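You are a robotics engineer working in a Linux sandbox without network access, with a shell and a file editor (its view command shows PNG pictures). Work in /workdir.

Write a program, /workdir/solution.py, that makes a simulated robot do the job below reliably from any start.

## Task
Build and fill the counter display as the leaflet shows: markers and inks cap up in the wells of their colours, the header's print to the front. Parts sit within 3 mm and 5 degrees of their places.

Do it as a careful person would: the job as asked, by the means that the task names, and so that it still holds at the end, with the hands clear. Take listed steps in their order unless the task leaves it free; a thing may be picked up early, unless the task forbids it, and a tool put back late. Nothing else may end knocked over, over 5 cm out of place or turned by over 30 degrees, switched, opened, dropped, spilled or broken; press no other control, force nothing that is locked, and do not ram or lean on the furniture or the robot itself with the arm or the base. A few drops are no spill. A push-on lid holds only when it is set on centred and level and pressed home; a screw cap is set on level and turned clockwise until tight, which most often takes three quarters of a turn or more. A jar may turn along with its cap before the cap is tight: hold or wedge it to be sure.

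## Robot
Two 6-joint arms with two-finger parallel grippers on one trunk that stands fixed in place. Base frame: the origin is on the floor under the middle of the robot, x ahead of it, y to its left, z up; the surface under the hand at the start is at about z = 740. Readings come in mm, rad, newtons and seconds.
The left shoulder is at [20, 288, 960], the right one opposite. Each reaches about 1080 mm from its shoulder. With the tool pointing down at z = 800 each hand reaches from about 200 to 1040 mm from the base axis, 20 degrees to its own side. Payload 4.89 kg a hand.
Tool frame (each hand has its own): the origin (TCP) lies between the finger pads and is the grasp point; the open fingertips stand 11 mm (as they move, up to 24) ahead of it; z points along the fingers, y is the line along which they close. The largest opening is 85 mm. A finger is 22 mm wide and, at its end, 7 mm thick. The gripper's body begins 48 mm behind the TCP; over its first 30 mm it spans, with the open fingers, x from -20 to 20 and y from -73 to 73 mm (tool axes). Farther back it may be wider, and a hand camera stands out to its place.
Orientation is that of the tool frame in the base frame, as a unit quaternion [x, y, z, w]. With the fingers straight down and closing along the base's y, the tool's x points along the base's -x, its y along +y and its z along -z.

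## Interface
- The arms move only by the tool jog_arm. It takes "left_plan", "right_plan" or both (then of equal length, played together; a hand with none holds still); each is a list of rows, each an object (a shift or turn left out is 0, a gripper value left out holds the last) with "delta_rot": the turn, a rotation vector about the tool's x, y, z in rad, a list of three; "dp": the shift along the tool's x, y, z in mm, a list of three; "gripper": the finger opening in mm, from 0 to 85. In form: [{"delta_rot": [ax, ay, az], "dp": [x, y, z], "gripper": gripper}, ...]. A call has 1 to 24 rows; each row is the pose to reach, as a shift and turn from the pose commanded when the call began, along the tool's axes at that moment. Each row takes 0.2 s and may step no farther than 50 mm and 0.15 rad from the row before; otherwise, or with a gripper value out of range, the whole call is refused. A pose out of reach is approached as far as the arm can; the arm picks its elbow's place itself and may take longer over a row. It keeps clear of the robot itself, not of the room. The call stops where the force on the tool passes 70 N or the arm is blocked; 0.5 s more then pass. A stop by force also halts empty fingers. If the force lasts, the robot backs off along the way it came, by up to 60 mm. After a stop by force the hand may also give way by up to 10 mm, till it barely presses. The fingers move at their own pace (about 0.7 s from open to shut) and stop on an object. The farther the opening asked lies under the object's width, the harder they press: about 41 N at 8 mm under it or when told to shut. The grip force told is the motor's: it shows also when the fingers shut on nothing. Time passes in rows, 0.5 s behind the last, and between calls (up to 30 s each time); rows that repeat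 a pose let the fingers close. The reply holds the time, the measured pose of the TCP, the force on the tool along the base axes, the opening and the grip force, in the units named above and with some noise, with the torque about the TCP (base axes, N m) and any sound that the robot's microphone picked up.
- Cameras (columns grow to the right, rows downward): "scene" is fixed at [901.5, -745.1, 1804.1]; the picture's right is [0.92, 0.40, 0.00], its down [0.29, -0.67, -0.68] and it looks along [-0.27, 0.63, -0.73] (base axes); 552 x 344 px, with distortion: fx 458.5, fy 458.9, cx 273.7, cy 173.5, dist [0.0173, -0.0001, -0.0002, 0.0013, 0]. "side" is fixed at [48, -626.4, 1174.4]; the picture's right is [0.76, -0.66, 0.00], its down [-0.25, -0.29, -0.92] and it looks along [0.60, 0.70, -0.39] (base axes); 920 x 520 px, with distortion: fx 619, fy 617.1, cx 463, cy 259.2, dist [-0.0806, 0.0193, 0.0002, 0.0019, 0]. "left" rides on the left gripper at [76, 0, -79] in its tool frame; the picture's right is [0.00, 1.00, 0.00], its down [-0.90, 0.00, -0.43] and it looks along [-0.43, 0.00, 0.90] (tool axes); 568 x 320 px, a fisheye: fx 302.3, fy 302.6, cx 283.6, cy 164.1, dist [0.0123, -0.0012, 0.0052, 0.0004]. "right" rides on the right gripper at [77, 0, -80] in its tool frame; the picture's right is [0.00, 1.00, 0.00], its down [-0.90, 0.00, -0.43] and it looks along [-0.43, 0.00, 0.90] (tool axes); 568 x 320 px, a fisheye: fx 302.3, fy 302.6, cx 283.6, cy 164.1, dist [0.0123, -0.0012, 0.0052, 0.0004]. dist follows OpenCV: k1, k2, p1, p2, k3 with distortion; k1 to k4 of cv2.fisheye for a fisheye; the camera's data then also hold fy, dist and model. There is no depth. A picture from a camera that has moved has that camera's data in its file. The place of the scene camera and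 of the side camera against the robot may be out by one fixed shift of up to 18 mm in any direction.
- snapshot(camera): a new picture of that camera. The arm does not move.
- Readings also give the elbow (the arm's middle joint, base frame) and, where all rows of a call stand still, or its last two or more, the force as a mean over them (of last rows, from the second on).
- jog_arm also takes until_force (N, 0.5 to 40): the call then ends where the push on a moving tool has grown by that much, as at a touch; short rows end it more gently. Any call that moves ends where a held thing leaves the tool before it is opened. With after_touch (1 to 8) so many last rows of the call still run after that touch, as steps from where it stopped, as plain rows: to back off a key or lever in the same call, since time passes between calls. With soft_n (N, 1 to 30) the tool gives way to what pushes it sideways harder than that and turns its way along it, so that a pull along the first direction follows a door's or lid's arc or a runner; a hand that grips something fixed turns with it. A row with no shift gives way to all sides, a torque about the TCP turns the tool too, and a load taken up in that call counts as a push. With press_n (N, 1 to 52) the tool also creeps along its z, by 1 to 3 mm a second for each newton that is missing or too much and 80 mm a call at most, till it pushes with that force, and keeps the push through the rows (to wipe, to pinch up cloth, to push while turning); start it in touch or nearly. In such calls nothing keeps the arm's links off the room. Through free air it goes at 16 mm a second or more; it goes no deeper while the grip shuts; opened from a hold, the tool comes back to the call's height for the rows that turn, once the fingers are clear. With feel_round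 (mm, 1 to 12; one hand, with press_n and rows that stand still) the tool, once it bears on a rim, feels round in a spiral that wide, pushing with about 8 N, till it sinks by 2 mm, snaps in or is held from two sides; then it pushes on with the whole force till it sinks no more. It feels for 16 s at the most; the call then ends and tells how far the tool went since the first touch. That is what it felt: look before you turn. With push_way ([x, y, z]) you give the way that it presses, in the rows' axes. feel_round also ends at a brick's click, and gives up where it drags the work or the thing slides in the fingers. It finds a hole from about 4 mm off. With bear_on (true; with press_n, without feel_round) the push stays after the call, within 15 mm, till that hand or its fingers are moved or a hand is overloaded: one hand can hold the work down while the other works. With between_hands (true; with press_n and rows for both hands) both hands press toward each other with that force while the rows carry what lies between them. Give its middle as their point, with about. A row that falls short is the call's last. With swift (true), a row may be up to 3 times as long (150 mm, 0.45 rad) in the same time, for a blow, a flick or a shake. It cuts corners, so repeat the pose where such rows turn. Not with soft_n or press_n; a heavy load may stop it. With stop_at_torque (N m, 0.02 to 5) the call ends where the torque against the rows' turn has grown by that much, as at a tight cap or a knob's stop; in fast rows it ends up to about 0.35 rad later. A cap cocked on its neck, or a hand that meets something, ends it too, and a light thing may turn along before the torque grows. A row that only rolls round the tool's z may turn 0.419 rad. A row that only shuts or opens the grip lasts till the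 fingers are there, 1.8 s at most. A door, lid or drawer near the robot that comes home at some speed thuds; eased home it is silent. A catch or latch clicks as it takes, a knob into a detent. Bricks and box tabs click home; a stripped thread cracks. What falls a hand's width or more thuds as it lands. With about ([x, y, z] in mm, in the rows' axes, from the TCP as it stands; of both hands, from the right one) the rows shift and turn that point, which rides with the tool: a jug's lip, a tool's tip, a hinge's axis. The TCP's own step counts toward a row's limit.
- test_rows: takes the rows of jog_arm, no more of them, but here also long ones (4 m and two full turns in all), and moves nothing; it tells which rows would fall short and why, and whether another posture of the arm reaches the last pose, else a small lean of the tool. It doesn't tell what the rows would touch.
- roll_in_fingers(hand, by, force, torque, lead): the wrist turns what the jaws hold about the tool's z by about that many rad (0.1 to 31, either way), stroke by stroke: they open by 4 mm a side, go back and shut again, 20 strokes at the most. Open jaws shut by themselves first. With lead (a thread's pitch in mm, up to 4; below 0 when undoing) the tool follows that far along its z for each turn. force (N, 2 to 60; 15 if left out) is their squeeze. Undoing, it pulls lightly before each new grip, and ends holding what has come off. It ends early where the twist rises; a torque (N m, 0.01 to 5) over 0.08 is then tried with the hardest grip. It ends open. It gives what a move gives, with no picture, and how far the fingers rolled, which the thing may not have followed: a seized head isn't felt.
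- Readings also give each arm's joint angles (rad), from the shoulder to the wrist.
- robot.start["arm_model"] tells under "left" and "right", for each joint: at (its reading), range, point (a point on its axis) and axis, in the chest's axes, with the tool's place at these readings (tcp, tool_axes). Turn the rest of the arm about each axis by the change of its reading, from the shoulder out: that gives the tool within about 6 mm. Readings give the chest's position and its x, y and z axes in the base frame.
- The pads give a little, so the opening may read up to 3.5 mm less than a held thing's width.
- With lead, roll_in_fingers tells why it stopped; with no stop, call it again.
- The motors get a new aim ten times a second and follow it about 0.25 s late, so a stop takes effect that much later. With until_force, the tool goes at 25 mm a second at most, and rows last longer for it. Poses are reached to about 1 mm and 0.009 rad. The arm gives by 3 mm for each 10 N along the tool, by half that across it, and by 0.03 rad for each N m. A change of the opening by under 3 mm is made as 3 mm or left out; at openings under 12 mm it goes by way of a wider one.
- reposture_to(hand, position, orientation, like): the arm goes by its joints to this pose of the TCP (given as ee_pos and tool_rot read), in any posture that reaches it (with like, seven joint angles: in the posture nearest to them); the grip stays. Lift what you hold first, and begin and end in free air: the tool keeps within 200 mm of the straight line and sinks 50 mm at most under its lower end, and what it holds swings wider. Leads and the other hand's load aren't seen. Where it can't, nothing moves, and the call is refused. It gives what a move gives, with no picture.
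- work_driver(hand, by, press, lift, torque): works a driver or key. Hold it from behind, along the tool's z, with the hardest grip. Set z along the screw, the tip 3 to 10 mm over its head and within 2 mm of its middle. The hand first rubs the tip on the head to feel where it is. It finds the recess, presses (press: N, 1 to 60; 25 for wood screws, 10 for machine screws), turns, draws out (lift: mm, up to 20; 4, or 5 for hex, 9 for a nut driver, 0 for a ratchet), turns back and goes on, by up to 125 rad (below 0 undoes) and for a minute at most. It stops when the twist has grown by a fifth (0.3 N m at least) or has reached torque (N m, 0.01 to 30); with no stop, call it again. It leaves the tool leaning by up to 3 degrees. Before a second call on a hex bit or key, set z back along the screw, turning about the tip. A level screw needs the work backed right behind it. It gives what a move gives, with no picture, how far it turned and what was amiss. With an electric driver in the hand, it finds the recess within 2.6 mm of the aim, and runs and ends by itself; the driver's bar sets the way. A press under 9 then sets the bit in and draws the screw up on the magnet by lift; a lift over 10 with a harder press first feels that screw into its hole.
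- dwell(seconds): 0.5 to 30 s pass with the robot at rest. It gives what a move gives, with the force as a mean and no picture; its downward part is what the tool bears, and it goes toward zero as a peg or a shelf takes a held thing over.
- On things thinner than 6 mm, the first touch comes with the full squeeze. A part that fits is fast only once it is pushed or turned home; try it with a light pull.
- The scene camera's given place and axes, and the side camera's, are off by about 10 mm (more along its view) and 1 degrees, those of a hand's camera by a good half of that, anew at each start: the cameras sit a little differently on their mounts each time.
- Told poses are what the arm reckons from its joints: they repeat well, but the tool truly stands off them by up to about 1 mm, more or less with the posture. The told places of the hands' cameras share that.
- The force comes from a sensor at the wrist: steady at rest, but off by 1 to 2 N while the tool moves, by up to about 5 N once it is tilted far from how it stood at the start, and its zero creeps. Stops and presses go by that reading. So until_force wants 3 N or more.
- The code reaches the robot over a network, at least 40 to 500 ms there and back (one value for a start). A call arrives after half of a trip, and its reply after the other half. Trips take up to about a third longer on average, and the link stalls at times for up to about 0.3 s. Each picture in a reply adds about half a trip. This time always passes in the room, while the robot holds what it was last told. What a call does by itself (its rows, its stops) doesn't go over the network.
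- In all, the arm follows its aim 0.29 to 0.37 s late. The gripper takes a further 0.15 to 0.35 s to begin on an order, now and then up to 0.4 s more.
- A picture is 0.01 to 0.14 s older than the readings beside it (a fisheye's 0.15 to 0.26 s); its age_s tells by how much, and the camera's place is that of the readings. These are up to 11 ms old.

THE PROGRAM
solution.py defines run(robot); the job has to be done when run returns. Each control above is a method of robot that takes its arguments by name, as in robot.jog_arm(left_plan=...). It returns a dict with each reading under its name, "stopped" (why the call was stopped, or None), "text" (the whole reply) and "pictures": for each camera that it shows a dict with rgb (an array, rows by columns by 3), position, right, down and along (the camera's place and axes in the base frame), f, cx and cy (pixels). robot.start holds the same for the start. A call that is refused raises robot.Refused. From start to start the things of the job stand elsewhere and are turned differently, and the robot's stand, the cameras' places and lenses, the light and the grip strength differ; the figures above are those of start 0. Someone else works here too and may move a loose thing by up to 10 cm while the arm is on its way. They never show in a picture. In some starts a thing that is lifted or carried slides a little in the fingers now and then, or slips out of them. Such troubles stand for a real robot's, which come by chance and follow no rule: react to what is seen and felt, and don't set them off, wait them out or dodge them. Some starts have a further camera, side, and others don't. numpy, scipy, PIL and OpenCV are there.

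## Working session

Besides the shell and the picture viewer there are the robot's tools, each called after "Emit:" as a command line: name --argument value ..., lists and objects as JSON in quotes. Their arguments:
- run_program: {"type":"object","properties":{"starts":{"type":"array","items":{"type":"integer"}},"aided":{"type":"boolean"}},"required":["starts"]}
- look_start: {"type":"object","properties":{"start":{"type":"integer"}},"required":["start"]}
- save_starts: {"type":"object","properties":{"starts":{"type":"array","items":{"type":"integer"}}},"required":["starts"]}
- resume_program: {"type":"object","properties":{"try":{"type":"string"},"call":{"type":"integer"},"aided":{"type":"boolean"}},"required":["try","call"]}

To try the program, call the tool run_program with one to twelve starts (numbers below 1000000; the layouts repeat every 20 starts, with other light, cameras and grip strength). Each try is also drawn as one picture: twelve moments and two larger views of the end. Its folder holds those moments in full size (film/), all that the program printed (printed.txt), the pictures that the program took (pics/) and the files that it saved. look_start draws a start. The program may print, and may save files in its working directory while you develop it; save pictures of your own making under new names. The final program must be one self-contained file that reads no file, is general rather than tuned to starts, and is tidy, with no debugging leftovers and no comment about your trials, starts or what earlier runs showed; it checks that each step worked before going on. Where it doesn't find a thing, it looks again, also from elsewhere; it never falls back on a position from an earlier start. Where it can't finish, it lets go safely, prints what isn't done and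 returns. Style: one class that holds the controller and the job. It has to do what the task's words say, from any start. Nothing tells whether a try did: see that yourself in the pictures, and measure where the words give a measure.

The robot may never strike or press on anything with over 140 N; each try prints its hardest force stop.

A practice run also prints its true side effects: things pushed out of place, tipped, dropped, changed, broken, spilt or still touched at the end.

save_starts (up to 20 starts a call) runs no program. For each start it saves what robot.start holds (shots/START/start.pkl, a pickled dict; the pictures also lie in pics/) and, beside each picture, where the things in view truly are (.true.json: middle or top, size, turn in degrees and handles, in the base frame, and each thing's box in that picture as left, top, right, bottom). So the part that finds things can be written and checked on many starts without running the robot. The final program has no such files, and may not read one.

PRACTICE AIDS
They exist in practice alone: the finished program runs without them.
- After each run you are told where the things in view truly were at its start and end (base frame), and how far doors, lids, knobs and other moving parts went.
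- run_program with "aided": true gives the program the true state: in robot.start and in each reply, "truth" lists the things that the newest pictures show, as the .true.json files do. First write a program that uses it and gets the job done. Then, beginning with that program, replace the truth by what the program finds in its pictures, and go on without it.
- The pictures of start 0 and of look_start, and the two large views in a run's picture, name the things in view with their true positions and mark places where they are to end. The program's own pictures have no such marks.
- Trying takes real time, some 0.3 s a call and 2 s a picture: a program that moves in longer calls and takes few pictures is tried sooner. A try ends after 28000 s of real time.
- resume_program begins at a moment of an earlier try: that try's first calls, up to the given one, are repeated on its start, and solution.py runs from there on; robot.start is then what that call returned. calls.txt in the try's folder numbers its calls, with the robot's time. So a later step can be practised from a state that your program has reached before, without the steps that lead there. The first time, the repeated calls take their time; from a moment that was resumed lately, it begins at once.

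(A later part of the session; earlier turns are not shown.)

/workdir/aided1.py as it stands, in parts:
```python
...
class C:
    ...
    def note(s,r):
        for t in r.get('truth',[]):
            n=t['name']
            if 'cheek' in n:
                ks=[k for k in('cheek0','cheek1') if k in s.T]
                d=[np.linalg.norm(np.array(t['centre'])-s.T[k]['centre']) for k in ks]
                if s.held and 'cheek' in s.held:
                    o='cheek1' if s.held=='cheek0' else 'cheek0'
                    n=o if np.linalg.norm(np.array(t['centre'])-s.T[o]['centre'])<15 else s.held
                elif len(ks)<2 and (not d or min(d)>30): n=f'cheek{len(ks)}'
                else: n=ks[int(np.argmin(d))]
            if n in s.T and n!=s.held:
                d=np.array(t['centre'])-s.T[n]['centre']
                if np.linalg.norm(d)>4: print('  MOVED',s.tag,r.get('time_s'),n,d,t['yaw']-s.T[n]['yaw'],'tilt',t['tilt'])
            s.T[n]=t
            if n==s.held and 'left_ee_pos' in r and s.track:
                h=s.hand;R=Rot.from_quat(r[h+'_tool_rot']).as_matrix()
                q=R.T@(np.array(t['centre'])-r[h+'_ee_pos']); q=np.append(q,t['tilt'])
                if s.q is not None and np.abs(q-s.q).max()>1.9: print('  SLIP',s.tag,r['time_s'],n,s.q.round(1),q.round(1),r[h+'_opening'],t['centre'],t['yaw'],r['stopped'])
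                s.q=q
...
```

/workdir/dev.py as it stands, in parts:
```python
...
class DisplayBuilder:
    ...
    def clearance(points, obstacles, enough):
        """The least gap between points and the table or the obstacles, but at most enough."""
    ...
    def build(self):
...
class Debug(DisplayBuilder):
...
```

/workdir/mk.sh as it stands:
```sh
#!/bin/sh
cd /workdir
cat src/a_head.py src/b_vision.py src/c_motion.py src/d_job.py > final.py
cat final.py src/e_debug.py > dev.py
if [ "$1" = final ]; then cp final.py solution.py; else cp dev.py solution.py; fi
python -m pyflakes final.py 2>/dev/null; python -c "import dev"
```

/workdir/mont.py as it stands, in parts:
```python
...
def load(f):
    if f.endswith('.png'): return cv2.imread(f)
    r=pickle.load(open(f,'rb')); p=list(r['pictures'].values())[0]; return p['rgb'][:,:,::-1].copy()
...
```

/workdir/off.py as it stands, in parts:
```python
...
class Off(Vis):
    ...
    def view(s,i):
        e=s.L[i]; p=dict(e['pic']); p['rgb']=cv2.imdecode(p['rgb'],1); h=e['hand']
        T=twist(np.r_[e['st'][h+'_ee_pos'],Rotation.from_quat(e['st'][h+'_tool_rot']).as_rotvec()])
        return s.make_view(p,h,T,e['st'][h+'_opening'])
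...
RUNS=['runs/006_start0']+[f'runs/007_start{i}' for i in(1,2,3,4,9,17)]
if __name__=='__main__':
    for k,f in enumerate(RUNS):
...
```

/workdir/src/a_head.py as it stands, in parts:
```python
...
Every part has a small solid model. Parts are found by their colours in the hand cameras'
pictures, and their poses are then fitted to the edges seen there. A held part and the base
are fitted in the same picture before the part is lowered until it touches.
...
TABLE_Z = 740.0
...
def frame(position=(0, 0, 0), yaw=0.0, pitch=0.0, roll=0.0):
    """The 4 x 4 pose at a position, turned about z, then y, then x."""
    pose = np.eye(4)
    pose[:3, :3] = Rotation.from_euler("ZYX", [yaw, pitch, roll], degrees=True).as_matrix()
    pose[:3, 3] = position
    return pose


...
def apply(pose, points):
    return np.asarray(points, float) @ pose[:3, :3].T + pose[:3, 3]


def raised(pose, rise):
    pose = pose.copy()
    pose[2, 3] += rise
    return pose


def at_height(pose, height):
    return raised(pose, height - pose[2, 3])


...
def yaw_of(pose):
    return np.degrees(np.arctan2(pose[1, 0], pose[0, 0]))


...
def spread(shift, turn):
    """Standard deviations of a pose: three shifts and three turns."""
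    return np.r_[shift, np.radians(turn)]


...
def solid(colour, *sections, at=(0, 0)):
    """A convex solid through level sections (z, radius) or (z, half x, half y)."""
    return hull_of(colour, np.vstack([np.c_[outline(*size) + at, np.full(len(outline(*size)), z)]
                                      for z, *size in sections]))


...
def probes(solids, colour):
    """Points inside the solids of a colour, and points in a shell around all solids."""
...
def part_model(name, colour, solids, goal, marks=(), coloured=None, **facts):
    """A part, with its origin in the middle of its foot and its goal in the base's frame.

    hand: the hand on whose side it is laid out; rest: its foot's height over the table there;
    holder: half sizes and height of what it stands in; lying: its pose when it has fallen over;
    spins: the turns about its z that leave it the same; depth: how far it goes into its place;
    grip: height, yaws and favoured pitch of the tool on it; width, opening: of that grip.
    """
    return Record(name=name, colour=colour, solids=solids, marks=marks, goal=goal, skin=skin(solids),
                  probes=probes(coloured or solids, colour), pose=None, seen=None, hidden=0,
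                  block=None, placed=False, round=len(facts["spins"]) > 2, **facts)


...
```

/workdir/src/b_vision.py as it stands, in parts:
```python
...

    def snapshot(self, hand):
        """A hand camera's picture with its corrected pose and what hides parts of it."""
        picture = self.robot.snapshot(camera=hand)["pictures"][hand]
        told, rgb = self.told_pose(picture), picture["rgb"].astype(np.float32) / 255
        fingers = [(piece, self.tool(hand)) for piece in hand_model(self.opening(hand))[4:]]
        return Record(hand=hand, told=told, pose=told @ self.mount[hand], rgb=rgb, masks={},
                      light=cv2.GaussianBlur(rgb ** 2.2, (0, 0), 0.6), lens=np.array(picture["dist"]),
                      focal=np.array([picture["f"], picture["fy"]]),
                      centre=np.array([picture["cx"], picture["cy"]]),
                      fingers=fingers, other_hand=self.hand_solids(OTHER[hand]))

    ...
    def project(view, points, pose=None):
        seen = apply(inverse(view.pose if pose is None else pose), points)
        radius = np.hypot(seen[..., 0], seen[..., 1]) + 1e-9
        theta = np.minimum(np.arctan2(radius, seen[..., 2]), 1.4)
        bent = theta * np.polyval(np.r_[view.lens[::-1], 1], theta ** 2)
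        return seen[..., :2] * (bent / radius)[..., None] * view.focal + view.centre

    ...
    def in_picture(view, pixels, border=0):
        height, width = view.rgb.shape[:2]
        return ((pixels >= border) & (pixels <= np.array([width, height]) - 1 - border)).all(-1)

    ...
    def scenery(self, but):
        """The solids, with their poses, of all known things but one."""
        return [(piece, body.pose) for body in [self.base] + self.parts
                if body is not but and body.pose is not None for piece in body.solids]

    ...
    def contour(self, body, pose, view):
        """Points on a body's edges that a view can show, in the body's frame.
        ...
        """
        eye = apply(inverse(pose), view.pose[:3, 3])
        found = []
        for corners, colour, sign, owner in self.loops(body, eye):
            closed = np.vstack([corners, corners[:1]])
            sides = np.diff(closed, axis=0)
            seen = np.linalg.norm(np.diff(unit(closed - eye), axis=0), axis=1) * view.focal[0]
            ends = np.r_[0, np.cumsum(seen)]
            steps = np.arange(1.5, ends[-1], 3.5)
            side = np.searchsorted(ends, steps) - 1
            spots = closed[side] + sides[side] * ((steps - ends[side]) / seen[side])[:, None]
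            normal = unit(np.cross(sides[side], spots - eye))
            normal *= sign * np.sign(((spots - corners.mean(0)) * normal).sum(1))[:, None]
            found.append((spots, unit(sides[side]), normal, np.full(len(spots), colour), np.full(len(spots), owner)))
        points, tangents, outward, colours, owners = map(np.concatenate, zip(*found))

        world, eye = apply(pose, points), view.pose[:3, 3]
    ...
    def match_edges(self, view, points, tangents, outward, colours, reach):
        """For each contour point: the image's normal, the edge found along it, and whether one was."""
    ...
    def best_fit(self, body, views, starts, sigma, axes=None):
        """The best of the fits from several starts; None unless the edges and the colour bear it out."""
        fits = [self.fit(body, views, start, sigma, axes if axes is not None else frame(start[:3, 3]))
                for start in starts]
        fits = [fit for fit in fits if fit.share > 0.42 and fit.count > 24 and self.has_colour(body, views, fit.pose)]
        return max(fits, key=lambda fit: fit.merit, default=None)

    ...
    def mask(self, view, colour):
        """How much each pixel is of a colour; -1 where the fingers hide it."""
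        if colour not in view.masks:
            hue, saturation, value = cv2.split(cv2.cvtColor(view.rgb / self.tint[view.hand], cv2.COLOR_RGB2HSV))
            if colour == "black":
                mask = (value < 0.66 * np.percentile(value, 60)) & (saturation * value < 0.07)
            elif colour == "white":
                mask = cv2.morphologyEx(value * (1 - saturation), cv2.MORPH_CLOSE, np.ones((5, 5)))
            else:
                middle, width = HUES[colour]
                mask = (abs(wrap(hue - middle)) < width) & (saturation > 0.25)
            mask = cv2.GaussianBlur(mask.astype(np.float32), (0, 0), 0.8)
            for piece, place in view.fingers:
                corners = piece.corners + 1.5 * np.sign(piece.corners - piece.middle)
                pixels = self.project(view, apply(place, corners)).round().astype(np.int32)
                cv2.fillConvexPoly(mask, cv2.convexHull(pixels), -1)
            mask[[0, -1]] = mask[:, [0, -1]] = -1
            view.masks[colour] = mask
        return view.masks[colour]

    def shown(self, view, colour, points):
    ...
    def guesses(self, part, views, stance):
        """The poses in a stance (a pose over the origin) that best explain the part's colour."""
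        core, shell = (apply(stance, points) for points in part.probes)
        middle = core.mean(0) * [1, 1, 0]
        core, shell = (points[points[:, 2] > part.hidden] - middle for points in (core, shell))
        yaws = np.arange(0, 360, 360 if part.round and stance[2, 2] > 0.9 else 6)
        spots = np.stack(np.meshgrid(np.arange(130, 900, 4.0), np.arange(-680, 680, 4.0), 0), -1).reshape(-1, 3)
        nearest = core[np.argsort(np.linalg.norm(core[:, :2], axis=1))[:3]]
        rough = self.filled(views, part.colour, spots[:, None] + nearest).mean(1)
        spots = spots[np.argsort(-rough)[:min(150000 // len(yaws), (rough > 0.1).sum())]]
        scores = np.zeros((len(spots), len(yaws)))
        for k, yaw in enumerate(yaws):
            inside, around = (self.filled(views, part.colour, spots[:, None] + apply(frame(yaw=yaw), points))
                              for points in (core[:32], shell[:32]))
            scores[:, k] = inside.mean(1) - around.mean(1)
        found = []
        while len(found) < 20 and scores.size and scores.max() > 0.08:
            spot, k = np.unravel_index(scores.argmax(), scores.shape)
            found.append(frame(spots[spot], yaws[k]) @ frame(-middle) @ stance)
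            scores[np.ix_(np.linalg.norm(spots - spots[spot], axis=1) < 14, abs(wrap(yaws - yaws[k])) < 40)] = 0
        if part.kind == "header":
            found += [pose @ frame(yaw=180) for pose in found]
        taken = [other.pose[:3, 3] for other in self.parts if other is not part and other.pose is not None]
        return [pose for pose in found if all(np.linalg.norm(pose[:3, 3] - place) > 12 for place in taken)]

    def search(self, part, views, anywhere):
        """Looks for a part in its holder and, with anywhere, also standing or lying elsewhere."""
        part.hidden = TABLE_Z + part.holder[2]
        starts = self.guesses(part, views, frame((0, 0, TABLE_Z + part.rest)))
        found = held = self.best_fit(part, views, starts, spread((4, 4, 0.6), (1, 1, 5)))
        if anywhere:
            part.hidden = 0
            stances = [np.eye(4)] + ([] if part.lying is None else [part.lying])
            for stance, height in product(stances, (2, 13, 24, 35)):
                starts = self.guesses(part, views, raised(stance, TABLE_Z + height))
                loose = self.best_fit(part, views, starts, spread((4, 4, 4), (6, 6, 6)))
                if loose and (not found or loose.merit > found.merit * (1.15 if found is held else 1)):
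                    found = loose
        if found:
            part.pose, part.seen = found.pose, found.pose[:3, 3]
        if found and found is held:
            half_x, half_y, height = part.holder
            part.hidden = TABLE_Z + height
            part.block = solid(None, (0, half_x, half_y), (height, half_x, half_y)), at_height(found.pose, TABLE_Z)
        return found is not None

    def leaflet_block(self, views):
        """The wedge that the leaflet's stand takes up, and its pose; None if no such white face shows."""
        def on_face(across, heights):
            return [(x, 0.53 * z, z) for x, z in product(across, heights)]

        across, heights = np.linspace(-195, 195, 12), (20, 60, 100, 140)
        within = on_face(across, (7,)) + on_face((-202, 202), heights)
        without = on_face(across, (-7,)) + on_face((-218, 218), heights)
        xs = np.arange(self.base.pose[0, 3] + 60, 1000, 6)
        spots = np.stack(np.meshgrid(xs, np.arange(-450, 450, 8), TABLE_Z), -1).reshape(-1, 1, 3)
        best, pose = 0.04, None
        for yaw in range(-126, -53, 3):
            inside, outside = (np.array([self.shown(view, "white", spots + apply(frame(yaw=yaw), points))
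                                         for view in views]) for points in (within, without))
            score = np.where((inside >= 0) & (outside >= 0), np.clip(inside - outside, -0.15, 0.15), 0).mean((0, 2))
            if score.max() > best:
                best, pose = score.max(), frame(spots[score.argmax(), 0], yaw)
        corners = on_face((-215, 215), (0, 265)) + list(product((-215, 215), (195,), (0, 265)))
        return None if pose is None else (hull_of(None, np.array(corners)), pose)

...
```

View /workdir/m.png

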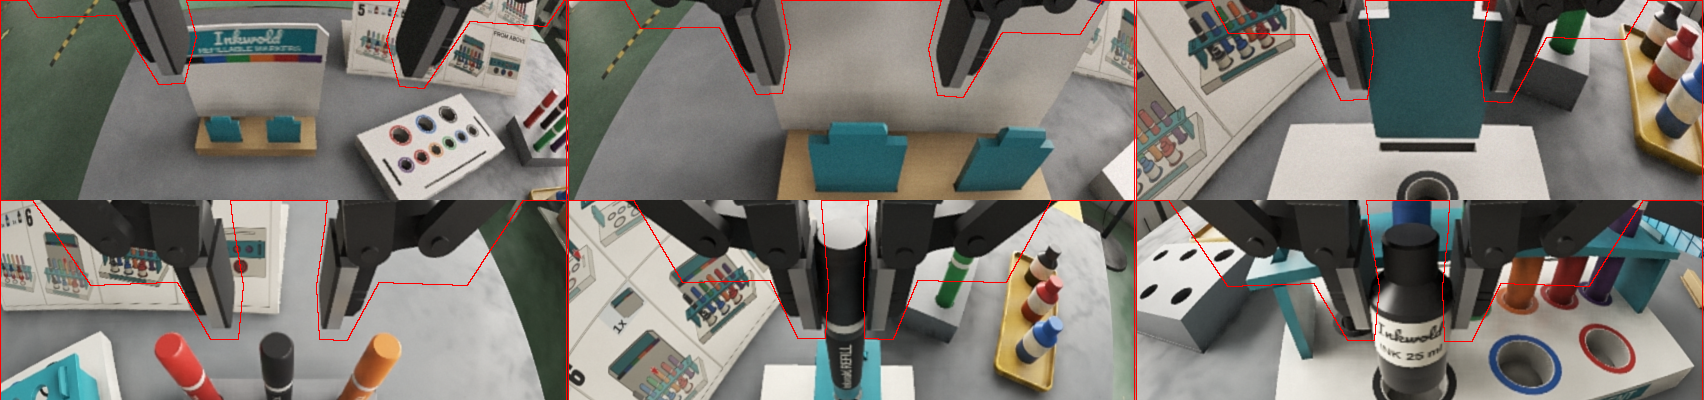

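Emit:
run_program --starts '[5,9,16,17]' --aided true

```text
start 5: the program ran to its end; ended at 301 s after 153 calls; force stops 0; side effects: none; picture: runs/009_start5/film.png
truly, at the start (base frame, mm): white display base middle [505.0, -39.0, 752.0], turned 17.0 degrees; teal side cheek middle [620.0, 295.0, 783.0], turned -90.0 degrees; teal side cheek middle [620.0, 205.0, 783.0], turned -90.0 degrees; printed header board middle [668.0, 250.0, 844.0], turned -90.0 degrees; teal marker bridge middle [480.0, 255.0, 759.0], turned -90.0 degrees; black refill marker middle [663.0, -340.0, 811.0], turned -90.0 degrees; blue refill marker middle [608.0, -395.0, 811.0], turned -90.0 degrees; green refill marker middle [608.0, -285.0, 811.0], turned -90.0 degrees; orange refill marker middle [663.0, -395.0, 811.0], turned -90.0 degrees; red refill marker middle [663.0, -285.0, 811.0], turned -90.0 degrees; purple refill marker middle [608.0, -340.0, 811.0], turned -90.0 degrees; black ink refill middle [535.0, -392.0, 777.0], turned -93.0 degrees; blue ink refill middle [541.0, -272.0, 777.0], turned -93.0 degrees; red ink refill middle [538.0, -332.0, 777.0], turned -93.0 degrees; ink bottle tray middle [538.0, -332.0, 746.0], turned -93.0 degrees; leaflet middle [909.0, -12.0, 873.0], turned -86.0 degrees
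truly, at the end (base frame, mm): white display base middle [505.0, -39.0, 752.0], turned 17.0 degrees; teal side cheek middle [620.0, 295.0, 783.0], turned -90.0 degrees; teal side cheek middle [620.0, 205.0, 783.0], turned -90.0 degrees; printed header board middle [668.0, 250.0, 844.0], turned -90.0 degrees; teal marker bridge middle [480.0, 255.0, 759.0], turned -90.0 degrees; black refill marker middle [663.0, -340.0, 811.0], turned -90.0 degrees; blue refill marker middle [608.0, -395.0, 811.0], turned -90.0 degrees; green refill marker middle [608.0, -285.0, 811.0], turned -90.0 degrees; orange refill marker middle [663.0, -395.0, 811.0], turned -90.0 degrees; red refill marker middle [663.0, -285.0, 811.0], turned -90.0 degrees; purple refill marker middle [608.0, -340.0, 811.0], turned -90.0 degrees; black ink refill middle [535.0, -392.0, 777.0], turned -93.0 degrees; blue ink refill middle [541.0, -272.0, 777.0], turned -93.0 degrees; red ink refill middle [538.0, -332.0, 777.0], turned -93.0 degrees; ink bottle tray middle [538.0, -332.0, 746.0], turned -93.0 degrees
first cheek: it is not where it was
first cheek: it is not where it was
first cheek: it is not where it was
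first cheek: it is not where it was
first cheek: it is not where it was
first cheek: it is not where it was
Stopped: the first cheek could not be put in
Not done: first cheek, second cheek, bridge, black marker, blue marker, green marker, orange marker, red marker, purple marker, black ink, blue ink, red ink, header

start 9: the program ran to its end; ended at 292 s after 152 calls; force stops 0; side effects: none; picture: runs/009_start9/film.png
truly, at the start (base frame, mm): white display base middle [425.0, 29.0, 752.0], turned 75.0 degrees; teal side cheek middle [520.0, 395.0, 783.0], turned -90.0 degrees; teal side cheek middle [520.0, 305.0, 783.0], turned -90.0 degrees; printed header board middle [568.0, 350.0, 844.0], turned -90.0 degrees; teal marker bridge middle [380.0, 355.0, 759.0], turned -90.0 degrees; black refill marker middle [562.0, -240.0, 811.0], turned -90.0 degrees; blue refill marker middle [507.0, -295.0, 811.0], turned -90.0 degrees; green refill marker middle [507.0, -185.0, 811.0], turned -90.0 degrees; orange refill marker middle [562.0, -295.0, 811.0], turned -90.0 degrees; red refill marker middle [562.0, -185.0, 811.0], turned -90.0 degrees; purple refill marker middle [507.0, -240.0, 811.0], turned -90.0 degrees; black ink refill middle [407.0, -325.0, 777.0], turned -67.0 degrees; blue ink refill middle [361.0, -214.0, 777.0], turned -67.0 degrees; red ink refill middle [384.0, -269.0, 777.0], turned -67.0 degrees; ink bottle tray middle [384.0, -269.0, 746.0], turned -67.0 degrees; leaflet middle [767.0, -38.0, 873.0], turned -92.0 degrees
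truly, at the end (base frame, mm): white display base middle [425.0, 29.0, 752.0], turned 75.0 degrees; teal side cheek middle [520.0, 395.0, 783.0], turned -90.0 degrees; teal side cheek middle [520.0, 305.0, 783.0], turned -90.0 degrees; printed header board middle [568.0, 350.0, 844.0], turned -90.0 degrees; teal marker bridge middle [380.0, 355.0, 759.0], turned -90.0 degrees; black refill marker middle [562.0, -240.0, 811.0], turned -90.0 degrees; blue refill marker middle [507.0, -295.0, 811.0], turned -90.0 degrees; green refill marker middle [507.0, -185.0, 811.0], turned -90.0 degrees; orange refill marker middle [562.0, -295.0, 811.0], turned -90.0 degrees; red refill marker middle [562.0, -185.0, 811.0], turned -90.0 degrees; purple refill marker middle [507.0, -240.0, 811.0], turned -90.0 degrees; black ink refill middle [407.0, -325.0, 777.0], turned -67.0 degrees; blue ink refill middle [361.0, -214.0, 777.0], turned -67.0 degrees; red ink refill middle [384.0, -269.0, 777.0], turned -67.0 degrees; ink bottle tray middle [384.0, -269.0, 746.0], turned -67.0 degrees
first cheek: it is not where it was
first cheek: it is not where it was
first cheek: it is not where it was
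first cheek: it is not where it was
first cheek: it is not where it was
first cheek: it is not where it was
Stopped: the first cheek could not be put in
Not done: first cheek, second cheek, bridge, black marker, blue marker, green marker, orange marker, red marker, purple marker, black ink, blue ink, red ink, header

start 16: the program ran to its end; ended at 333 s after 171 calls; force stops 0; side effects: none; picture: runs/009_start16/film.png
truly, at the start (base frame, mm): white display base middle [544.0, 8.0, 752.0], turned 75.0 degrees; teal side cheek middle [520.0, 345.0, 783.0], turned -90.0 degrees; teal side cheek middle [520.0, 255.0, 783.0], turned -90.0 degrees; printed header board middle [568.0, 300.0, 844.0], turned -90.0 degrees; teal marker bridge middle [380.0, 305.0, 759.0], turned -90.0 degrees; black refill marker middle [562.0, -290.0, 811.0], turned -90.0 degrees; blue refill marker middle [507.0, -345.0, 811.0], turned -90.0 degrees; green refill marker middle [507.0, -235.0, 811.0], turned -90.0 degrees; orange refill marker middle [562.0, -345.0, 811.0], turned -90.0 degrees; red refill marker middle [562.0, -235.0, 811.0], turned -90.0 degrees; purple refill marker middle [507.0, -290.0, 811.0], turned -90.0 degrees; black ink refill middle [356.0, -344.0, 777.0], turned -120.0 degrees; blue ink refill middle [416.0, -240.0, 777.0], turned -120.0 degrees; red ink refill middle [386.0, -292.0, 777.0], turned -120.0 degrees; leaflet middle [779.0, -42.0, 873.0], turned -94.0 degrees
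truly, at the end (base frame, mm): white display base middle [544.0, 8.0, 752.0], turned 75.0 degrees; teal side cheek middle [520.0, 345.0, 783.0], turned -90.0 degrees; teal side cheek middle [520.0, 255.0, 783.0], turned -90.0 degrees; printed header board middle [568.0, 300.0, 844.0], turned -90.0 degrees; teal marker bridge middle [435.0, 67.0, 743.0], turned -116.0 degrees; black refill marker middle [562.0, -290.0, 811.0], turned -90.0 degrees; blue refill marker middle [507.0, -345.0, 811.0], turned -90.0 degrees; green refill marker middle [507.0, -235.0, 811.0], turned -90.0 degrees; orange refill marker middle [562.0, -345.0, 811.0], turned -90.0 degrees; red refill marker middle [562.0, -235.0, 811.0], turned -90.0 degrees; purple refill marker middle [507.0, -290.0, 811.0], turned -90.0 degrees; black ink refill middle [356.0, -344.0, 777.0], turned -120.0 degrees; blue ink refill middle [416.0, -240.0, 777.0], turned -120.0 degrees; red ink refill middle [386.0, -292.0, 777.0], turned -120.0 degrees; ink bottle tray middle [386.0, -292.0, 746.0], turned -120.0 degrees
first cheek: it is not where it was
first cheek: it slipped out of the fingers
first cheek: it is not where it was
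first cheek: it is not where it was
first cheek: it is not where it was
first cheek: it is not where it was
Stopped: the first cheek could not be put in
Not done: first cheek, second cheek, bridge, black marker, blue marker, green marker, orange marker, red marker, purple marker, black ink, blue ink, red ink, header

start 17: the program ran to its end; ended at 340 s after 152 calls; force stops 0; side effects: none; picture: runs/009_start17/film.png
truly, at the start (base frame, mm): white display base middle [572.0, 41.0, 752.0], turned 115.0 degrees; teal side cheek middle [570.0, 395.0, 783.0], turned -90.0 degrees; teal side cheek middle [570.0, 305.0, 783.0], turned -90.0 degrees; printed header board middle [618.0, 350.0, 844.0], turned -90.0 degrees; teal marker bridge middle [430.0, 355.0, 759.0], turned -90.0 degrees; black refill marker middle [613.0, -240.0, 811.0], turned -90.0 degrees; blue refill marker middle [558.0, -295.0, 811.0], turned -90.0 degrees; green refill marker middle [558.0, -185.0, 811.0], turned -90.0 degrees; orange refill marker middle [613.0, -295.0, 811.0], turned -90.0 degrees; red refill marker middle [613.0, -185.0, 811.0], turned -90.0 degrees; purple refill marker middle [558.0, -240.0, 811.0], turned -90.0 degrees; black ink refill middle [448.0, -309.0, 777.0], turned -88.0 degrees; blue ink refill middle [444.0, -189.0, 777.0], turned -88.0 degrees; red ink refill middle [446.0, -249.0, 777.0], turned -88.0 degrees; ink bottle tray middle [446.0, -249.0, 746.0], turned -88.0 degrees; leaflet middle [829.0, -33.0, 873.0], turned -94.0 degrees
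truly, at the end (base frame, mm): white display base middle [572.0, 41.0, 752.0], turned 115.0 degrees; teal side cheek middle [570.0, 395.0, 783.0], turned -90.0 degrees; teal side cheek middle [570.0, 305.0, 783.0], turned -90.0 degrees; printed header board middle [618.0, 350.0, 844.0], turned -90.0 degrees; teal marker bridge middle [430.0, 355.0, 759.0], turned -90.0 degrees; black refill marker middle [613.0, -240.0, 811.0], turned -90.0 degrees; blue refill marker middle [558.0, -295.0, 811.0], turned -90.0 degrees; green refill marker middle [558.0, -185.0, 811.0], turned -90.0 degrees; orange refill marker middle [613.0, -295.0, 811.0], turned -90.0 degrees; red refill marker middle [613.0, -185.0, 811.0], turned -90.0 degrees; purple refill marker middle [558.0, -240.0, 811.0], turned -90.0 degrees; black ink refill middle [448.0, -309.0, 777.0], turned -88.0 degrees; blue ink refill middle [444.0, -189.0, 777.0], turned -88.0 degrees; red ink refill middle [446.0, -249.0, 777.0], turned -88.0 degrees; ink bottle tray middle [446.0, -249.0, 746.0], turned -88.0 degrees
first cheek: it is not where it was
first cheek: it is not where it was
first cheek: it is not where it was
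first cheek: it is not where it was
first cheek: it is not where it was
first cheek: it is not where it was
Stopped: the first cheek could not be put in
Not done: first cheek, second cheek, bridge, black marker, blue marker, green marker, orange marker, red marker, purple marker, black ink, blue ink, red ink, header
```

```bash
cd /workdir && sed -n '1,60p' runs/009_start16/trace.txt | cut -c1-150; echo; grep -A14 INSTALL runs/009_start5/trace.txt | cut -c1-150
```

```text
[7 9s]    base right 0.89 387 [546.1   5.1 733. ] 75.6
[7 9s]    base right 0.89 387 [546.1   5.1 733. ] 75.6
[7 9s]    base right 0.89 387 [546.1   5.1 733. ] 75.6
[7 9s]    base right 0.89 387 [546.1   5.1 733. ] 75.6
[11 13s]    base right 1.0 491 [545.4   5.4 741.1] 75.7
[14 16s]    base right 1.0 435 [544.6   9.2 740. ] 75.5
[17 20s]    base right 1.0 487 [542.4   6.6 740. ] 75.6
[20 24s]    base right 1.0 393 [543.    7.2 738.5] 75.7
[23 29s]    base right 1.0 488 [542.    6.7 740.1] 75.7
[38 47s]    search black marker 20 0.89 63 err [-1.1 -0.9  0.3] tilt 0.8/0
[38 47s]    search blue marker 6 0.91 51 err [-0.4 -0.7  0.3] tilt 0.2/0
[38 47s]    search green marker 3 0.93 62 err [-0.5 -0.3  0.2] tilt 0.5/0
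[38 47s]    search orange marker 5 0.89 57 err [-0.3 -0.6  0.3] tilt 0.4/0
[38 47s]    search red marker 9 0.93 68 err [-0.6 -0.6  0.2] tilt 0.4/0
[38 47s]    search purple marker 2 0.92 59 err [-0.5 -0.8  0.4] tilt 0.4/0
[38 47s]    search black ink 20 0.64 52 err [-1.3 -1.4  0. ] tilt 0.2/0
[38 47s]    search blue ink 15 0.84 68 err [-1.5 -2.  -0.1] tilt 0.3/0
[38 47s]    search red ink 15 0.69 57 err [-1.4 -1.6 -0. ] tilt 0.2/0
[43 57s]    base left 0.89 395 [543.6  -4.1 746.1] 75.7
[43 57s]    base left 0.89 396 [543.6  -4.1 746.1] 75.7
[43 57s]    base left 0.89 396 [543.6  -4.1 746.1] 75.7
[43 57s]    base left 0.89 396 [543.6  -4.1 746.1] 75.7
[47 62s]    base left 1.0 506 [543.   -4.2 740.7] 75.6
[50 65s]    base left 0.94 432 [534.8   1.8 737.8] 74.4
[53 68s]    base left 1.0 504 [543.2   5.9 740.9] 74.6
[56 73s]    base left 0.97 401 [544.1   6.8 739.7] 74.6
[59 77s]    base left 1.0 508 [544.1   7.4 739.8] 74.9
[67 86s]    search first cheek 20 0.98 45 err [-0.1 -1.  -0.2] tilt 0.4/0
[67 86s]    search second cheek 18 0.85 35 err [-0.1 -0.5 -0.2] tilt 0.2/0
[67 86s]    search bridge 20 0.99 465 err [-0.2 -0.5 -1.1] tilt 0.6/0
[67 86s]    search header 40 0.8 518 err [ 0.6 -0.4 -1.4] tilt 0.5/1
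[67 86s] INSTALL first cheek
[69 86s]   grasp [520. 254. 800.  -0. -10.  -0.] 0.1
[73 104s]    follow first cheek NONE 1.0 22 True err [-0.1 -1.  -0.2] tilt 0.4/0
[73 104s] CLEAR
[83 113s]    base left 0.82 194 [542.6   6.7 740.1] 75.1
[83 113s]    confirm first cheek NONE 0.0 0 False err [ -16.4 -355.9    2.1] tilt 0.0/0
[83 113s]    search first cheek 18 0.63 32 err [-1.8 -1.5 19. ] tilt 2.5/0
[83 113s]    search first cheek 20 0.85 29 err [-140.9  -42.4  -24.3] tilt 88.6/0
[83 113s]    search first cheek 20 0.61 43 err [-139.5  -38.7  -20.5] tilt 92.9/0
[83 113s]    search first cheek 20 0.58 34 err [-138.9   44.   -10.3] tilt 93.3/0
[85 113s]   grasp [379. 196. 779. -90.  44.   2.] 0.1
[89 142s]    follow first cheek 1 0.78 25 err [-140.5  -40.5  -24.4] tilt 88.6/0
[94 156s]    follow first cheek 1 0.57 44 err [-139.9  -40.   -24.4] tilt 88.6/0
[97 160s]    follow first cheek 1 0.48 41 err [-139.3  -38.9  -24.4] tilt 88.6/0
[101 165s]    measure_grip first cheek 2 0.57 47 err [-138.5  -37.3   10.4] tilt 89.5/0
[101 165s]    measure_grip first cheek 33 0.79 52 err [-138.5  -32.3   10. ] tilt 92.2/0
[101 165s]    slide 2.9 [29.2  0.6 62. ]
[104 171s] CLEAR
[117 188s]    base left 0.89 398 [544.    6.5 739.6] 75.2
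[117 188s]    confirm first cheek NONE 0.0 0 False err [ -14.8 -356.1    1.6] tilt 0.0/0
[117 188s]    search first cheek 20 0.97 38 err [ 1.8 -1.  -0.1] tilt 0.1/0
[117 188s]    search first cheek 20 0.44 27 err [ 9.2  1.8 -1.1] tilt 4.7/0
[117 188s]    search first cheek 20 0.75 45 err [-0.6 -3.9 15.6] tilt 3.2/0
[117 188s]    search first cheek 20 0.53 34 err [ -25.9 -104.7  -37.7] tilt 90.6/0
[117 188s]    search first cheek 20 0.44 46 err [-121.6 -268.7  -35.7] tilt 93.8/0
[119 188s]   grasp [522. 254. 800.  -0. -10.  -0.] 0.1
[123 222s]    follow first cheek NONE 1.0 21 True err [ 1.8 -1.  -0.1] tilt 0.1/0
[123 222s] CLEAR
[133 231s]    base left 0.81 190 [542.6   6.3 740.1] 75.2

[67 93s] INSTALL first cheek
[69 93s]   grasp [619. 295. 800.   1. -10.   0.] 0.1
[73 112s]    follow first cheek NONE 0.91 20 True err [-0.9  0.4 -0. ] tilt 0.2/0
[73 112s] CLEAR
[83 122s]    base left 0.78 136 [506.1 -39.1 739.7] 16.7
[83 122s]    confirm first cheek NONE 0.0 0 False err [-226.  -267.2    1.7] tilt 0.0/0
[83 122s]    search first cheek 18 0.95 41 err [-0.  -0.  -0.2] tilt 0.2/0
[83 122s]    search first cheek 20 0.82 55 err [ 1.2 -0.5 -1.9] tilt 1.6/0
[83 122s]    search first cheek 17 0.78 54 err [-1.   0.2 12.1] tilt 2.3/0
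[83 122s]    search first cheek 18 0.65 46 err [-1.9  0.1 15.6] tilt 1.8/0
[83 122s]    search first cheek 20 0.9 52 err [-139.6   49.4  -28.5] tilt 90.9/0
[83 122s]    search first cheek 20 0.73 52 err [-139.8   48.4  -24.2] tilt 94.7/0
[83 122s]    search first cheek 20 0.48 29 err [-139.5  -36.   -12.4] tilt 96.3/0
[85 122s]   grasp [620. 295. 800.   0. -10.   0.] 0.1
[89 152s]    follow first cheek NONE 1.0 21 True err [-0.  -0.  -0.2] tilt 0.2/0
```

```bash
cd /workdir && python - <<'E'
s=open('src/b_vision.py').read()
s=s.replace("steps = np.arange(1.5, ends[-1], 3.5)","steps = np.arange(1.2, ends[-1], 2.5)")
s=s.replace("fit.count > 24 and","fit.count > 18 and")
s=s.replace('''            for piece, place in view.fingers:
                corners = piece.corners + 1.5 * np.sign(piece.corners - piece.middle)
                pixels = self.project(view, apply(place, corners)).round().astype(np.int32)
                cv2.fillConvexPoly(mask, cv2.convexHull(pixels), -1)
            mask[[0, -1]] = mask[:, [0, -1]] = -1
            view.masks[colour] = mask
        return view.masks[colour]
''','''            self.cover(mask, view, view.fingers, -1)
            mask[[0, -1]] = mask[:, [0, -1]] = -1
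            view.masks[colour] = mask
        return view.masks[colour]

    def cover(self, mask, view, solids, value):
        """Sets a mask to a value where solids, given with their poses, show in a view."""
        for piece, place in solids:
            points = np.linspace(piece.facets, np.roll(piece.facets, 1, axis=1), 5).reshape(-1, 3)
            pixels = self.project(view, apply(place, points + 1.5 * np.sign(points - piece.middle)))
            if self.in_picture(view, pixels).any():
                cv2.fillConvexPoly(mask, cv2.convexHull(pixels.round().astype(np.int32)), value)

    def unexplained(self, view, part):
        """A copy of a view in which other known parts of a part's colour don't count as that colour."""
        mask = self.mask(view, part.colour).copy()
        self.cover(mask, view, [(piece, other.pose) for other in self.parts for piece in other.coloured
                                if other is not part and other.pose is not None and piece.colour == part.colour], 0)
        return Record(**{**vars(view), "masks": {part.colour: mask}})
''')
a=s.index("        taken = [other.pose"); b=s.index("    def leaflet_block")
s=s[:a]+'''        return [pose for pose in found
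                if self.clearance(apply(pose, part.probes[0]), self.scenery(part), 0, table=False) > -3]

    def search(self, part, views, anywhere):
        """Looks for a part in its holder and, with anywhere, also standing or lying elsewhere."""
        views = [self.unexplained(view, part) for view in views]
        half_x, half_y, height = part.holder
        part.hidden = TABLE_Z + height
        starts = self.guesses(part, views, frame((0, 0, TABLE_Z + part.rest)))
        found = held = self.best_fit(part, views, starts, spread((4, 4, 0.6), (1, 1, 5)))
        if anywhere and not (held and held.share > 0.72):
            part.hidden = 0
            stances = [np.eye(4)] + ([] if part.lying is None else [part.lying])
            for stance, lift in product(stances, (2, 13, 24, 35)):
                starts = self.guesses(part, views, raised(stance, TABLE_Z + lift))
                loose = self.best_fit(part, views, starts, spread((4, 4, 4), (6, 6, 6)))
                if loose and (not found or loose.merit > found.merit * (1.15 if found is held else 1)):
                    found = loose
        if found is None or found.merit < 4.2:
            return False
        part.pose, part.seen = found.pose, found.pose[:3, 3]
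        if found is held:
            part.hidden = TABLE_Z + height
            part.block = solid(None, (0, half_x, half_y), (height, half_x, half_y)), at_height(found.pose, TABLE_Z)
        return True

'''+s[b:]
s=s.replace("self.scenery(part), 0, table=False) > -3]","self.scenery(part), 0) > -3]")
open('src/b_vision.py','w').write(s)
s=open('src/a_head.py').read()
s=s.replace("probes=probes(coloured or solids, colour), pose=None, seen=None, hidden=0,\n                  block=None,","coloured=coloured or solids, probes=probes(coloured or solids, colour), pose=None,\n                  seen=None, hidden=0, block=None,")
open('src/a_head.py','w').write(s)
E
./mk.sh
cat > rep.py <<'E'
"""Replays a recorded try through the present code: rep.py RUN [stop-call]; returns the builder."""
import sys,pickle,cv2,numpy as np
import dev
from dev import *
np.set_printoptions(suppress=True,linewidth=170,precision=2)
class End(BaseException): pass
def unpack(r):
    r=dict(r); r['pictures']={k:dict(p,rgb=cv2.imdecode(p['rgb'],1)) for k,p in r['pictures'].items()}; return r
class Replay:
    class Refused(Exception): pass
    def __init__(s,run,stop=10**9):
        s.L=pickle.load(open(f'runs/{run}/log.pkl','rb')); s.start=unpack(s.L[0][2]); s.log=[0]; s.truth=[]; s.stop=stop
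    def __getattr__(s,name):
        def call(**kw):
            i=len(s.log)
            if i>=min(s.stop,len(s.L)) or s.L[i][0]!=name: print('replay ends at',i,name); raise End
            s.log.append(0); r=unpack(s.L[i][2]); s.truth=r.get('truth',s.truth); return r
        return call
def replay(run,stop=10**9):
    d=Debug(Replay(run,stop)); d.lines=[]
    try: d.build()
    except End: pass
    return d
def view_at(d,i):
    L=d.robot.L; j=max(k for k in range(i) if 'time_s' in L[k][2] and 'left_ee_pos' in L[k][2]); d.state=L[j][2]; d.robot.log=[0]*i; d.robot.stop=10**9
    return d.snapshot(L[i][1]['camera'])
def draw(s,v,items,sc=2,crop=None):
    im=cv2.resize((v.rgb*255).astype(np.uint8),None,fx=sc,fy=sc,interpolation=cv2.INTER_CUBIC)
    for b,pose in items:
        P,T,O,C=s.contour(b,pose,v)
        if not len(P): continue
        R=pose[:3,:3].T
        n,e,f=s.match_edges(v,apply(pose,P),T@R,O@R,C,2); q=s.project(v,apply(pose,P))
        for a,ok in zip(q,f&(abs(((q-e)*n).sum(1))<.9)): cv2.circle(im,tuple(np.round((a+.5)*sc-.5).astype(int)),1,(0,255,0) if ok else (255,0,255),-1)
    im=im[::-1,::-1,::-1]
    if crop: im=im[crop[1]*sc:crop[3]*sc,crop[0]*sc:crop[2]*sc]
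    return im.copy()
if __name__=='__main__':
    d=replay(sys.argv[1],*map(int,sys.argv[2:])); print('\n'.join(l for l in d.lines if 'base' not in l))
    if d.leaflet: print('leaflet',(d.leaflet[1]@frame((0,96,0)))[:2,3],yaw_of(d.leaflet[1]))
E
cat > pm.py <<'E'
"""pm.py RUN cols scale idx...: the snapshots at or just before these trace numbers."""
import sys,pickle,cv2,numpy as np
L=pickle.load(open(f'runs/{sys.argv[1]}/log.pkl','rb')); cols=int(sys.argv[2]); sc=float(sys.argv[3]); ims=[]
S=[i for i,e in enumerate(L) if e[0]=='snapshot']; sel=[]
for a in sys.argv[4:]:
    if '-' in a: lo,hi=map(int,a.split('-')); sel+=[i for i in S if lo-1<=i<hi]
    else: sel.append(max(i for i in S if i<int(a)))
for i in sel:
    (h,p),=L[i][2]['pictures'].items(); im=cv2.imdecode(p['rgb'],1)[::-1,::-1,::-1]
    im=cv2.resize(im,(int(568*sc),int(320*sc)),interpolation=cv2.INTER_CUBIC if sc>1 else cv2.INTER_AREA)
    cv2.putText(im,f"{i+1} {h}",(5,im.shape[0]-8),0,0.5,(0,255,255),1); ims.append(im)
while len(ims)%cols: ims.append(ims[0]*0)
cv2.imwrite('m.png',np.vstack([np.hstack(ims[i:i+cols]) for i in range(0,len(ims),cols)]))
E
for r in 5 17; do python rep.py 009_start$r; done
```

```text
replay ends at 73 jog_arm
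[38 50s]    search black marker 20 0.79 89 err [-1.3  0.4  0.3] tilt 0.7/0
[38 50s]    search blue marker 16 0.89 93 err [-1.7  0.4  0.4] tilt 0.4/0
[38 50s]    search green marker 3 0.84 90 err [-1.4  0.3  0.2] tilt 0.4/0
[38 50s]    search orange marker 18 0.93 89 err [-2.5  0.4  0.5] tilt 0.6/0
[38 50s]    search red marker 7 0.88 76 err [-0.7  0.7  0.2] tilt 1.2/0
[38 50s]    search purple marker 4 0.71 74 err [-2.3  0.3  0.4] tilt 0.7/0
[38 50s]    search black ink 19 0.67 76 err [-1.4  0.1 -0.1] tilt 0.5/0
[38 50s]    search blue ink 19 0.83 89 err [-1.3 -0.1 -0. ] tilt 0.4/0
[38 50s]    search red ink 7 0.7 78 err [-1.6 -0.1 -0.1] tilt 0.2/0
[67 93s]    search first cheek 20 0.95 58 err [-0.7  0.2 -0.1] tilt 0.1/0
[67 93s]    search second cheek 20 0.87 52 err [-0.6  0.3 -0.2] tilt 0.6/0
[67 93s]    search bridge 19 0.9 546 err [-0.4 -0.3 -0.8] tilt 1.0/0
[67 93s]    search header 40 0.82 446 err [ 0.   0.1 -0.1] tilt 1.0/1
[67 93s] INSTALL first cheek
[69 93s]   grasp [619. 295. 800.   1. -10.   0.] 0.1
[73 112s]    follow first cheek 1 1.0 29 err [ 0.  -0.2 -0.1] tilt 0.0/0
leaflet [911.41 -12.98] -87.0
replay ends at 72 jog_arm
[37 56s]    search black marker 20 0.86 93 err [0.2 1.3 0.5] tilt 0.9/0
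[37 56s]    search blue marker 7 0.88 89 err [-1.1  1.2  0.4] tilt 0.4/0
[37 56s]    search green marker 4 0.9 104 err [-0.1  1.4  0.6] tilt 0.2/0
[37 56s]    search orange marker 8 0.91 82 err [-1.6  0.6  0.6] tilt 0.6/0
[37 56s]    search red marker 11 0.93 109 err [-0.4  0.8  0.6] tilt 0.3/0
[37 56s]    search purple marker 3 0.82 87 err [0.1 1.4 0.6] tilt 0.6/0
[37 56s]    search black ink 20 0.7 84 err [-0.7  1.5  0.3] tilt 0.5/0
[37 56s]    search blue ink 17 0.81 90 err [0.7 1.3 0.1] tilt 0.3/0
[37 56s]    search red ink 5 0.75 84 err [0.  1.5 0.1] tilt 0.1/0
[66 105s]    search first cheek 20 0.97 61 err [-1.   0.8 -0.2] tilt 0.4/0
[66 105s]    search second cheek 20 0.97 60 err [-1.3  0.6 -0.2] tilt 0.2/0
[66 105s]    search bridge 20 0.94 618 err [-0.7 -0.1 -1. ] tilt 0.4/0
[66 105s]    search header 40 0.88 702 err [-0.4  0.7 -0.6] tilt 0.9/1
[66 105s] INSTALL first cheek
[68 105s]   grasp [569. 306. 800.   0. -10.   0.] 0.1
[72 124s]    follow first cheek 1 0.97 31 err [-0.8  0.6 -0.1] tilt 0.5/0
leaflet [829.43 -31.02] -92.99999999999999
```

Emit:
run_program --starts '[9,17]' --aided true

```text
start 9: the program ran to its end; ended at 1005 s after 717 calls; force stops 0; side effects: none; picture: runs/010_start9/film.png
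truly, at the start (base frame, mm): white display base middle [425.0, 29.0, 752.0], turned 75.0 degrees; teal side cheek middle [520.0, 395.0, 783.0], turned -90.0 degrees; teal side cheek middle [520.0, 305.0, 783.0], turned -90.0 degrees; printed header board middle [568.0, 350.0, 844.0], turned -90.0 degrees; teal marker bridge middle [380.0, 355.0, 759.0], turned -90.0 degrees; black refill marker middle [562.0, -240.0, 811.0], turned -90.0 degrees; blue refill marker middle [507.0, -295.0, 811.0], turned -90.0 degrees; green refill marker middle [507.0, -185.0, 811.0], turned -90.0 degrees; orange refill marker middle [562.0, -295.0, 811.0], turned -90.0 degrees; red refill marker middle [562.0, -185.0, 811.0], turned -90.0 degrees; purple refill marker middle [507.0, -240.0, 811.0], turned -90.0 degrees; black ink refill middle [407.0, -325.0, 777.0], turned -67.0 degrees; blue ink refill middle [361.0, -214.0, 777.0], turned -67.0 degrees; red ink refill middle [384.0, -269.0, 777.0], turned -67.0 degrees; ink bottle tray middle [384.0, -269.0, 746.0], turned -67.0 degrees; leaflet middle [767.0, -38.0, 873.0], turned -92.0 degrees
truly, at the end (base frame, mm): white display base middle [425.0, 29.0, 752.0], turned 75.0 degrees; teal side cheek middle [386.0, -79.0, 785.0], turned 165.0 degrees; teal side cheek middle [445.0, 141.0, 785.0], turned 165.0 degrees; printed header board middle [567.0, 348.0, 853.0], turned -90.0 degrees; teal marker bridge middle [415.0, 31.0, 815.0], turned -105.0 degrees; black refill marker middle [392.0, -51.0, 813.0], turned -105.0 degrees; blue refill marker middle [402.0, -19.0, 813.0], turned 14.0 degrees; green refill marker middle [411.0, 14.0, 813.0], turned -74.0 degrees; orange refill marker middle [419.0, 48.0, 813.0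], turned -31.0 degrees; red refill marker middle [428.0, 80.0, 813.0], turned -45.0 degrees; purple refill marker middle [437.0, 113.0, 813.0], turned -31.0 degrees; black ink refill middle [447.0, -40.0, 779.0], turned 113.0 degrees; blue ink refill middle [464.0, 18.0, 779.0], turned 93.0 degrees; red ink refill middle [479.0, 76.0, 779.0], turned 93.0 degrees; ink bottle tray middle [384.0, -269.0, 746.0], turned -67.0 degrees
second cheek tries 2
bridge tries 1 slid3
black marker tries 1 slid2
purple marker: it is not where it was
purple marker: it is not where it was
header: there is no room to put it in
header: there is no room to take it
header: there is no room to put it in
header: there is no room to take it
header: there is no room to put it in
header: there is no room to take it
Stopped: the header could not be put in
Not done: header

start 17: the program ran to its end; ended at 450 s after 194 calls; force stops 0; side effects: display base on the floor; picture: runs/010_start17/film.png
truly, at the start (base frame, mm): white display base middle [572.0, 41.0, 752.0], turned 115.0 degrees; teal side cheek middle [570.0, 395.0, 783.0], turned -90.0 degrees; teal side cheek middle [570.0, 305.0, 783.0], turned -90.0 degrees; printed header board middle [618.0, 350.0, 844.0], turned -90.0 degrees; teal marker bridge middle [430.0, 355.0, 759.0], turned -90.0 degrees; black refill marker middle [613.0, -240.0, 811.0], turned -90.0 degrees; blue refill marker middle [558.0, -295.0, 811.0], turned -90.0 degrees; green refill marker middle [558.0, -185.0, 811.0], turned -90.0 degrees; orange refill marker middle [613.0, -295.0, 811.0], turned -90.0 degrees; red refill marker middle [613.0, -185.0, 811.0], turned -90.0 degrees; purple refill marker middle [558.0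, -240.0, 811.0], turned -90.0 degrees; black ink refill middle [448.0, -309.0, 777.0], turned -88.0 degrees; blue ink refill middle [444.0, -189.0, 777.0], turned -88.0 degrees; red ink refill middle [446.0, -249.0, 777.0], turned -88.0 degrees; ink bottle tray middle [446.0, -249.0, 746.0], turned -88.0 degrees; leaflet middle [829.0, -33.0, 873.0], turned -94.0 degrees
truly, at the end (base frame, mm): white display base middle [-92.0, 406.0, 12.0], turned -9.0 degrees; teal side cheek middle [495.0, 406.0, 749.0], turned -168.0 degrees; teal side cheek middle [570.0, 305.0, 783.0], turned -90.0 degrees; printed header board middle [618.0, 350.0, 844.0], turned -90.0 degrees; teal marker bridge middle [498.0, 357.0, 743.0], turned -99.0 degrees; black refill marker middle [613.0, -240.0, 811.0], turned -90.0 degrees; blue refill marker middle [558.0, -295.0, 811.0], turned -90.0 degrees; green refill marker middle [558.0, -185.0, 811.0], turned -90.0 degrees; orange refill marker middle [613.0, -295.0, 811.0], turned -90.0 degrees; red refill marker middle [613.0, -185.0, 811.0], turned -90.0 degrees; purple refill marker middle [558.0, -240.0, 811.0], turned -90.0 degrees; black ink refill middle [448.0, -309.0, 777.0], turned -88.0 degrees; blue ink refill middle [444.0, -189.0, 777.0], turned -88.0 degrees; red ink refill middle [446.0, -249.0, 777.0], turned -88.0 degrees; ink bottle tray middle [446.0, -249.0, 746.0], turned -88.0 degrees
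first cheek: the base is not to be seen
first cheek: it is not where it was
first cheek: there is no room to take it
first cheek: there is no room to take it
first cheek: there is no room to take it
first cheek: there is no room to take it
Stopped: the first cheek could not be put in
Not done: first cheek, second cheek, bridge, black marker, blue marker, green marker, orange marker, red marker, purple marker, black ink, blue ink, red ink, header
```

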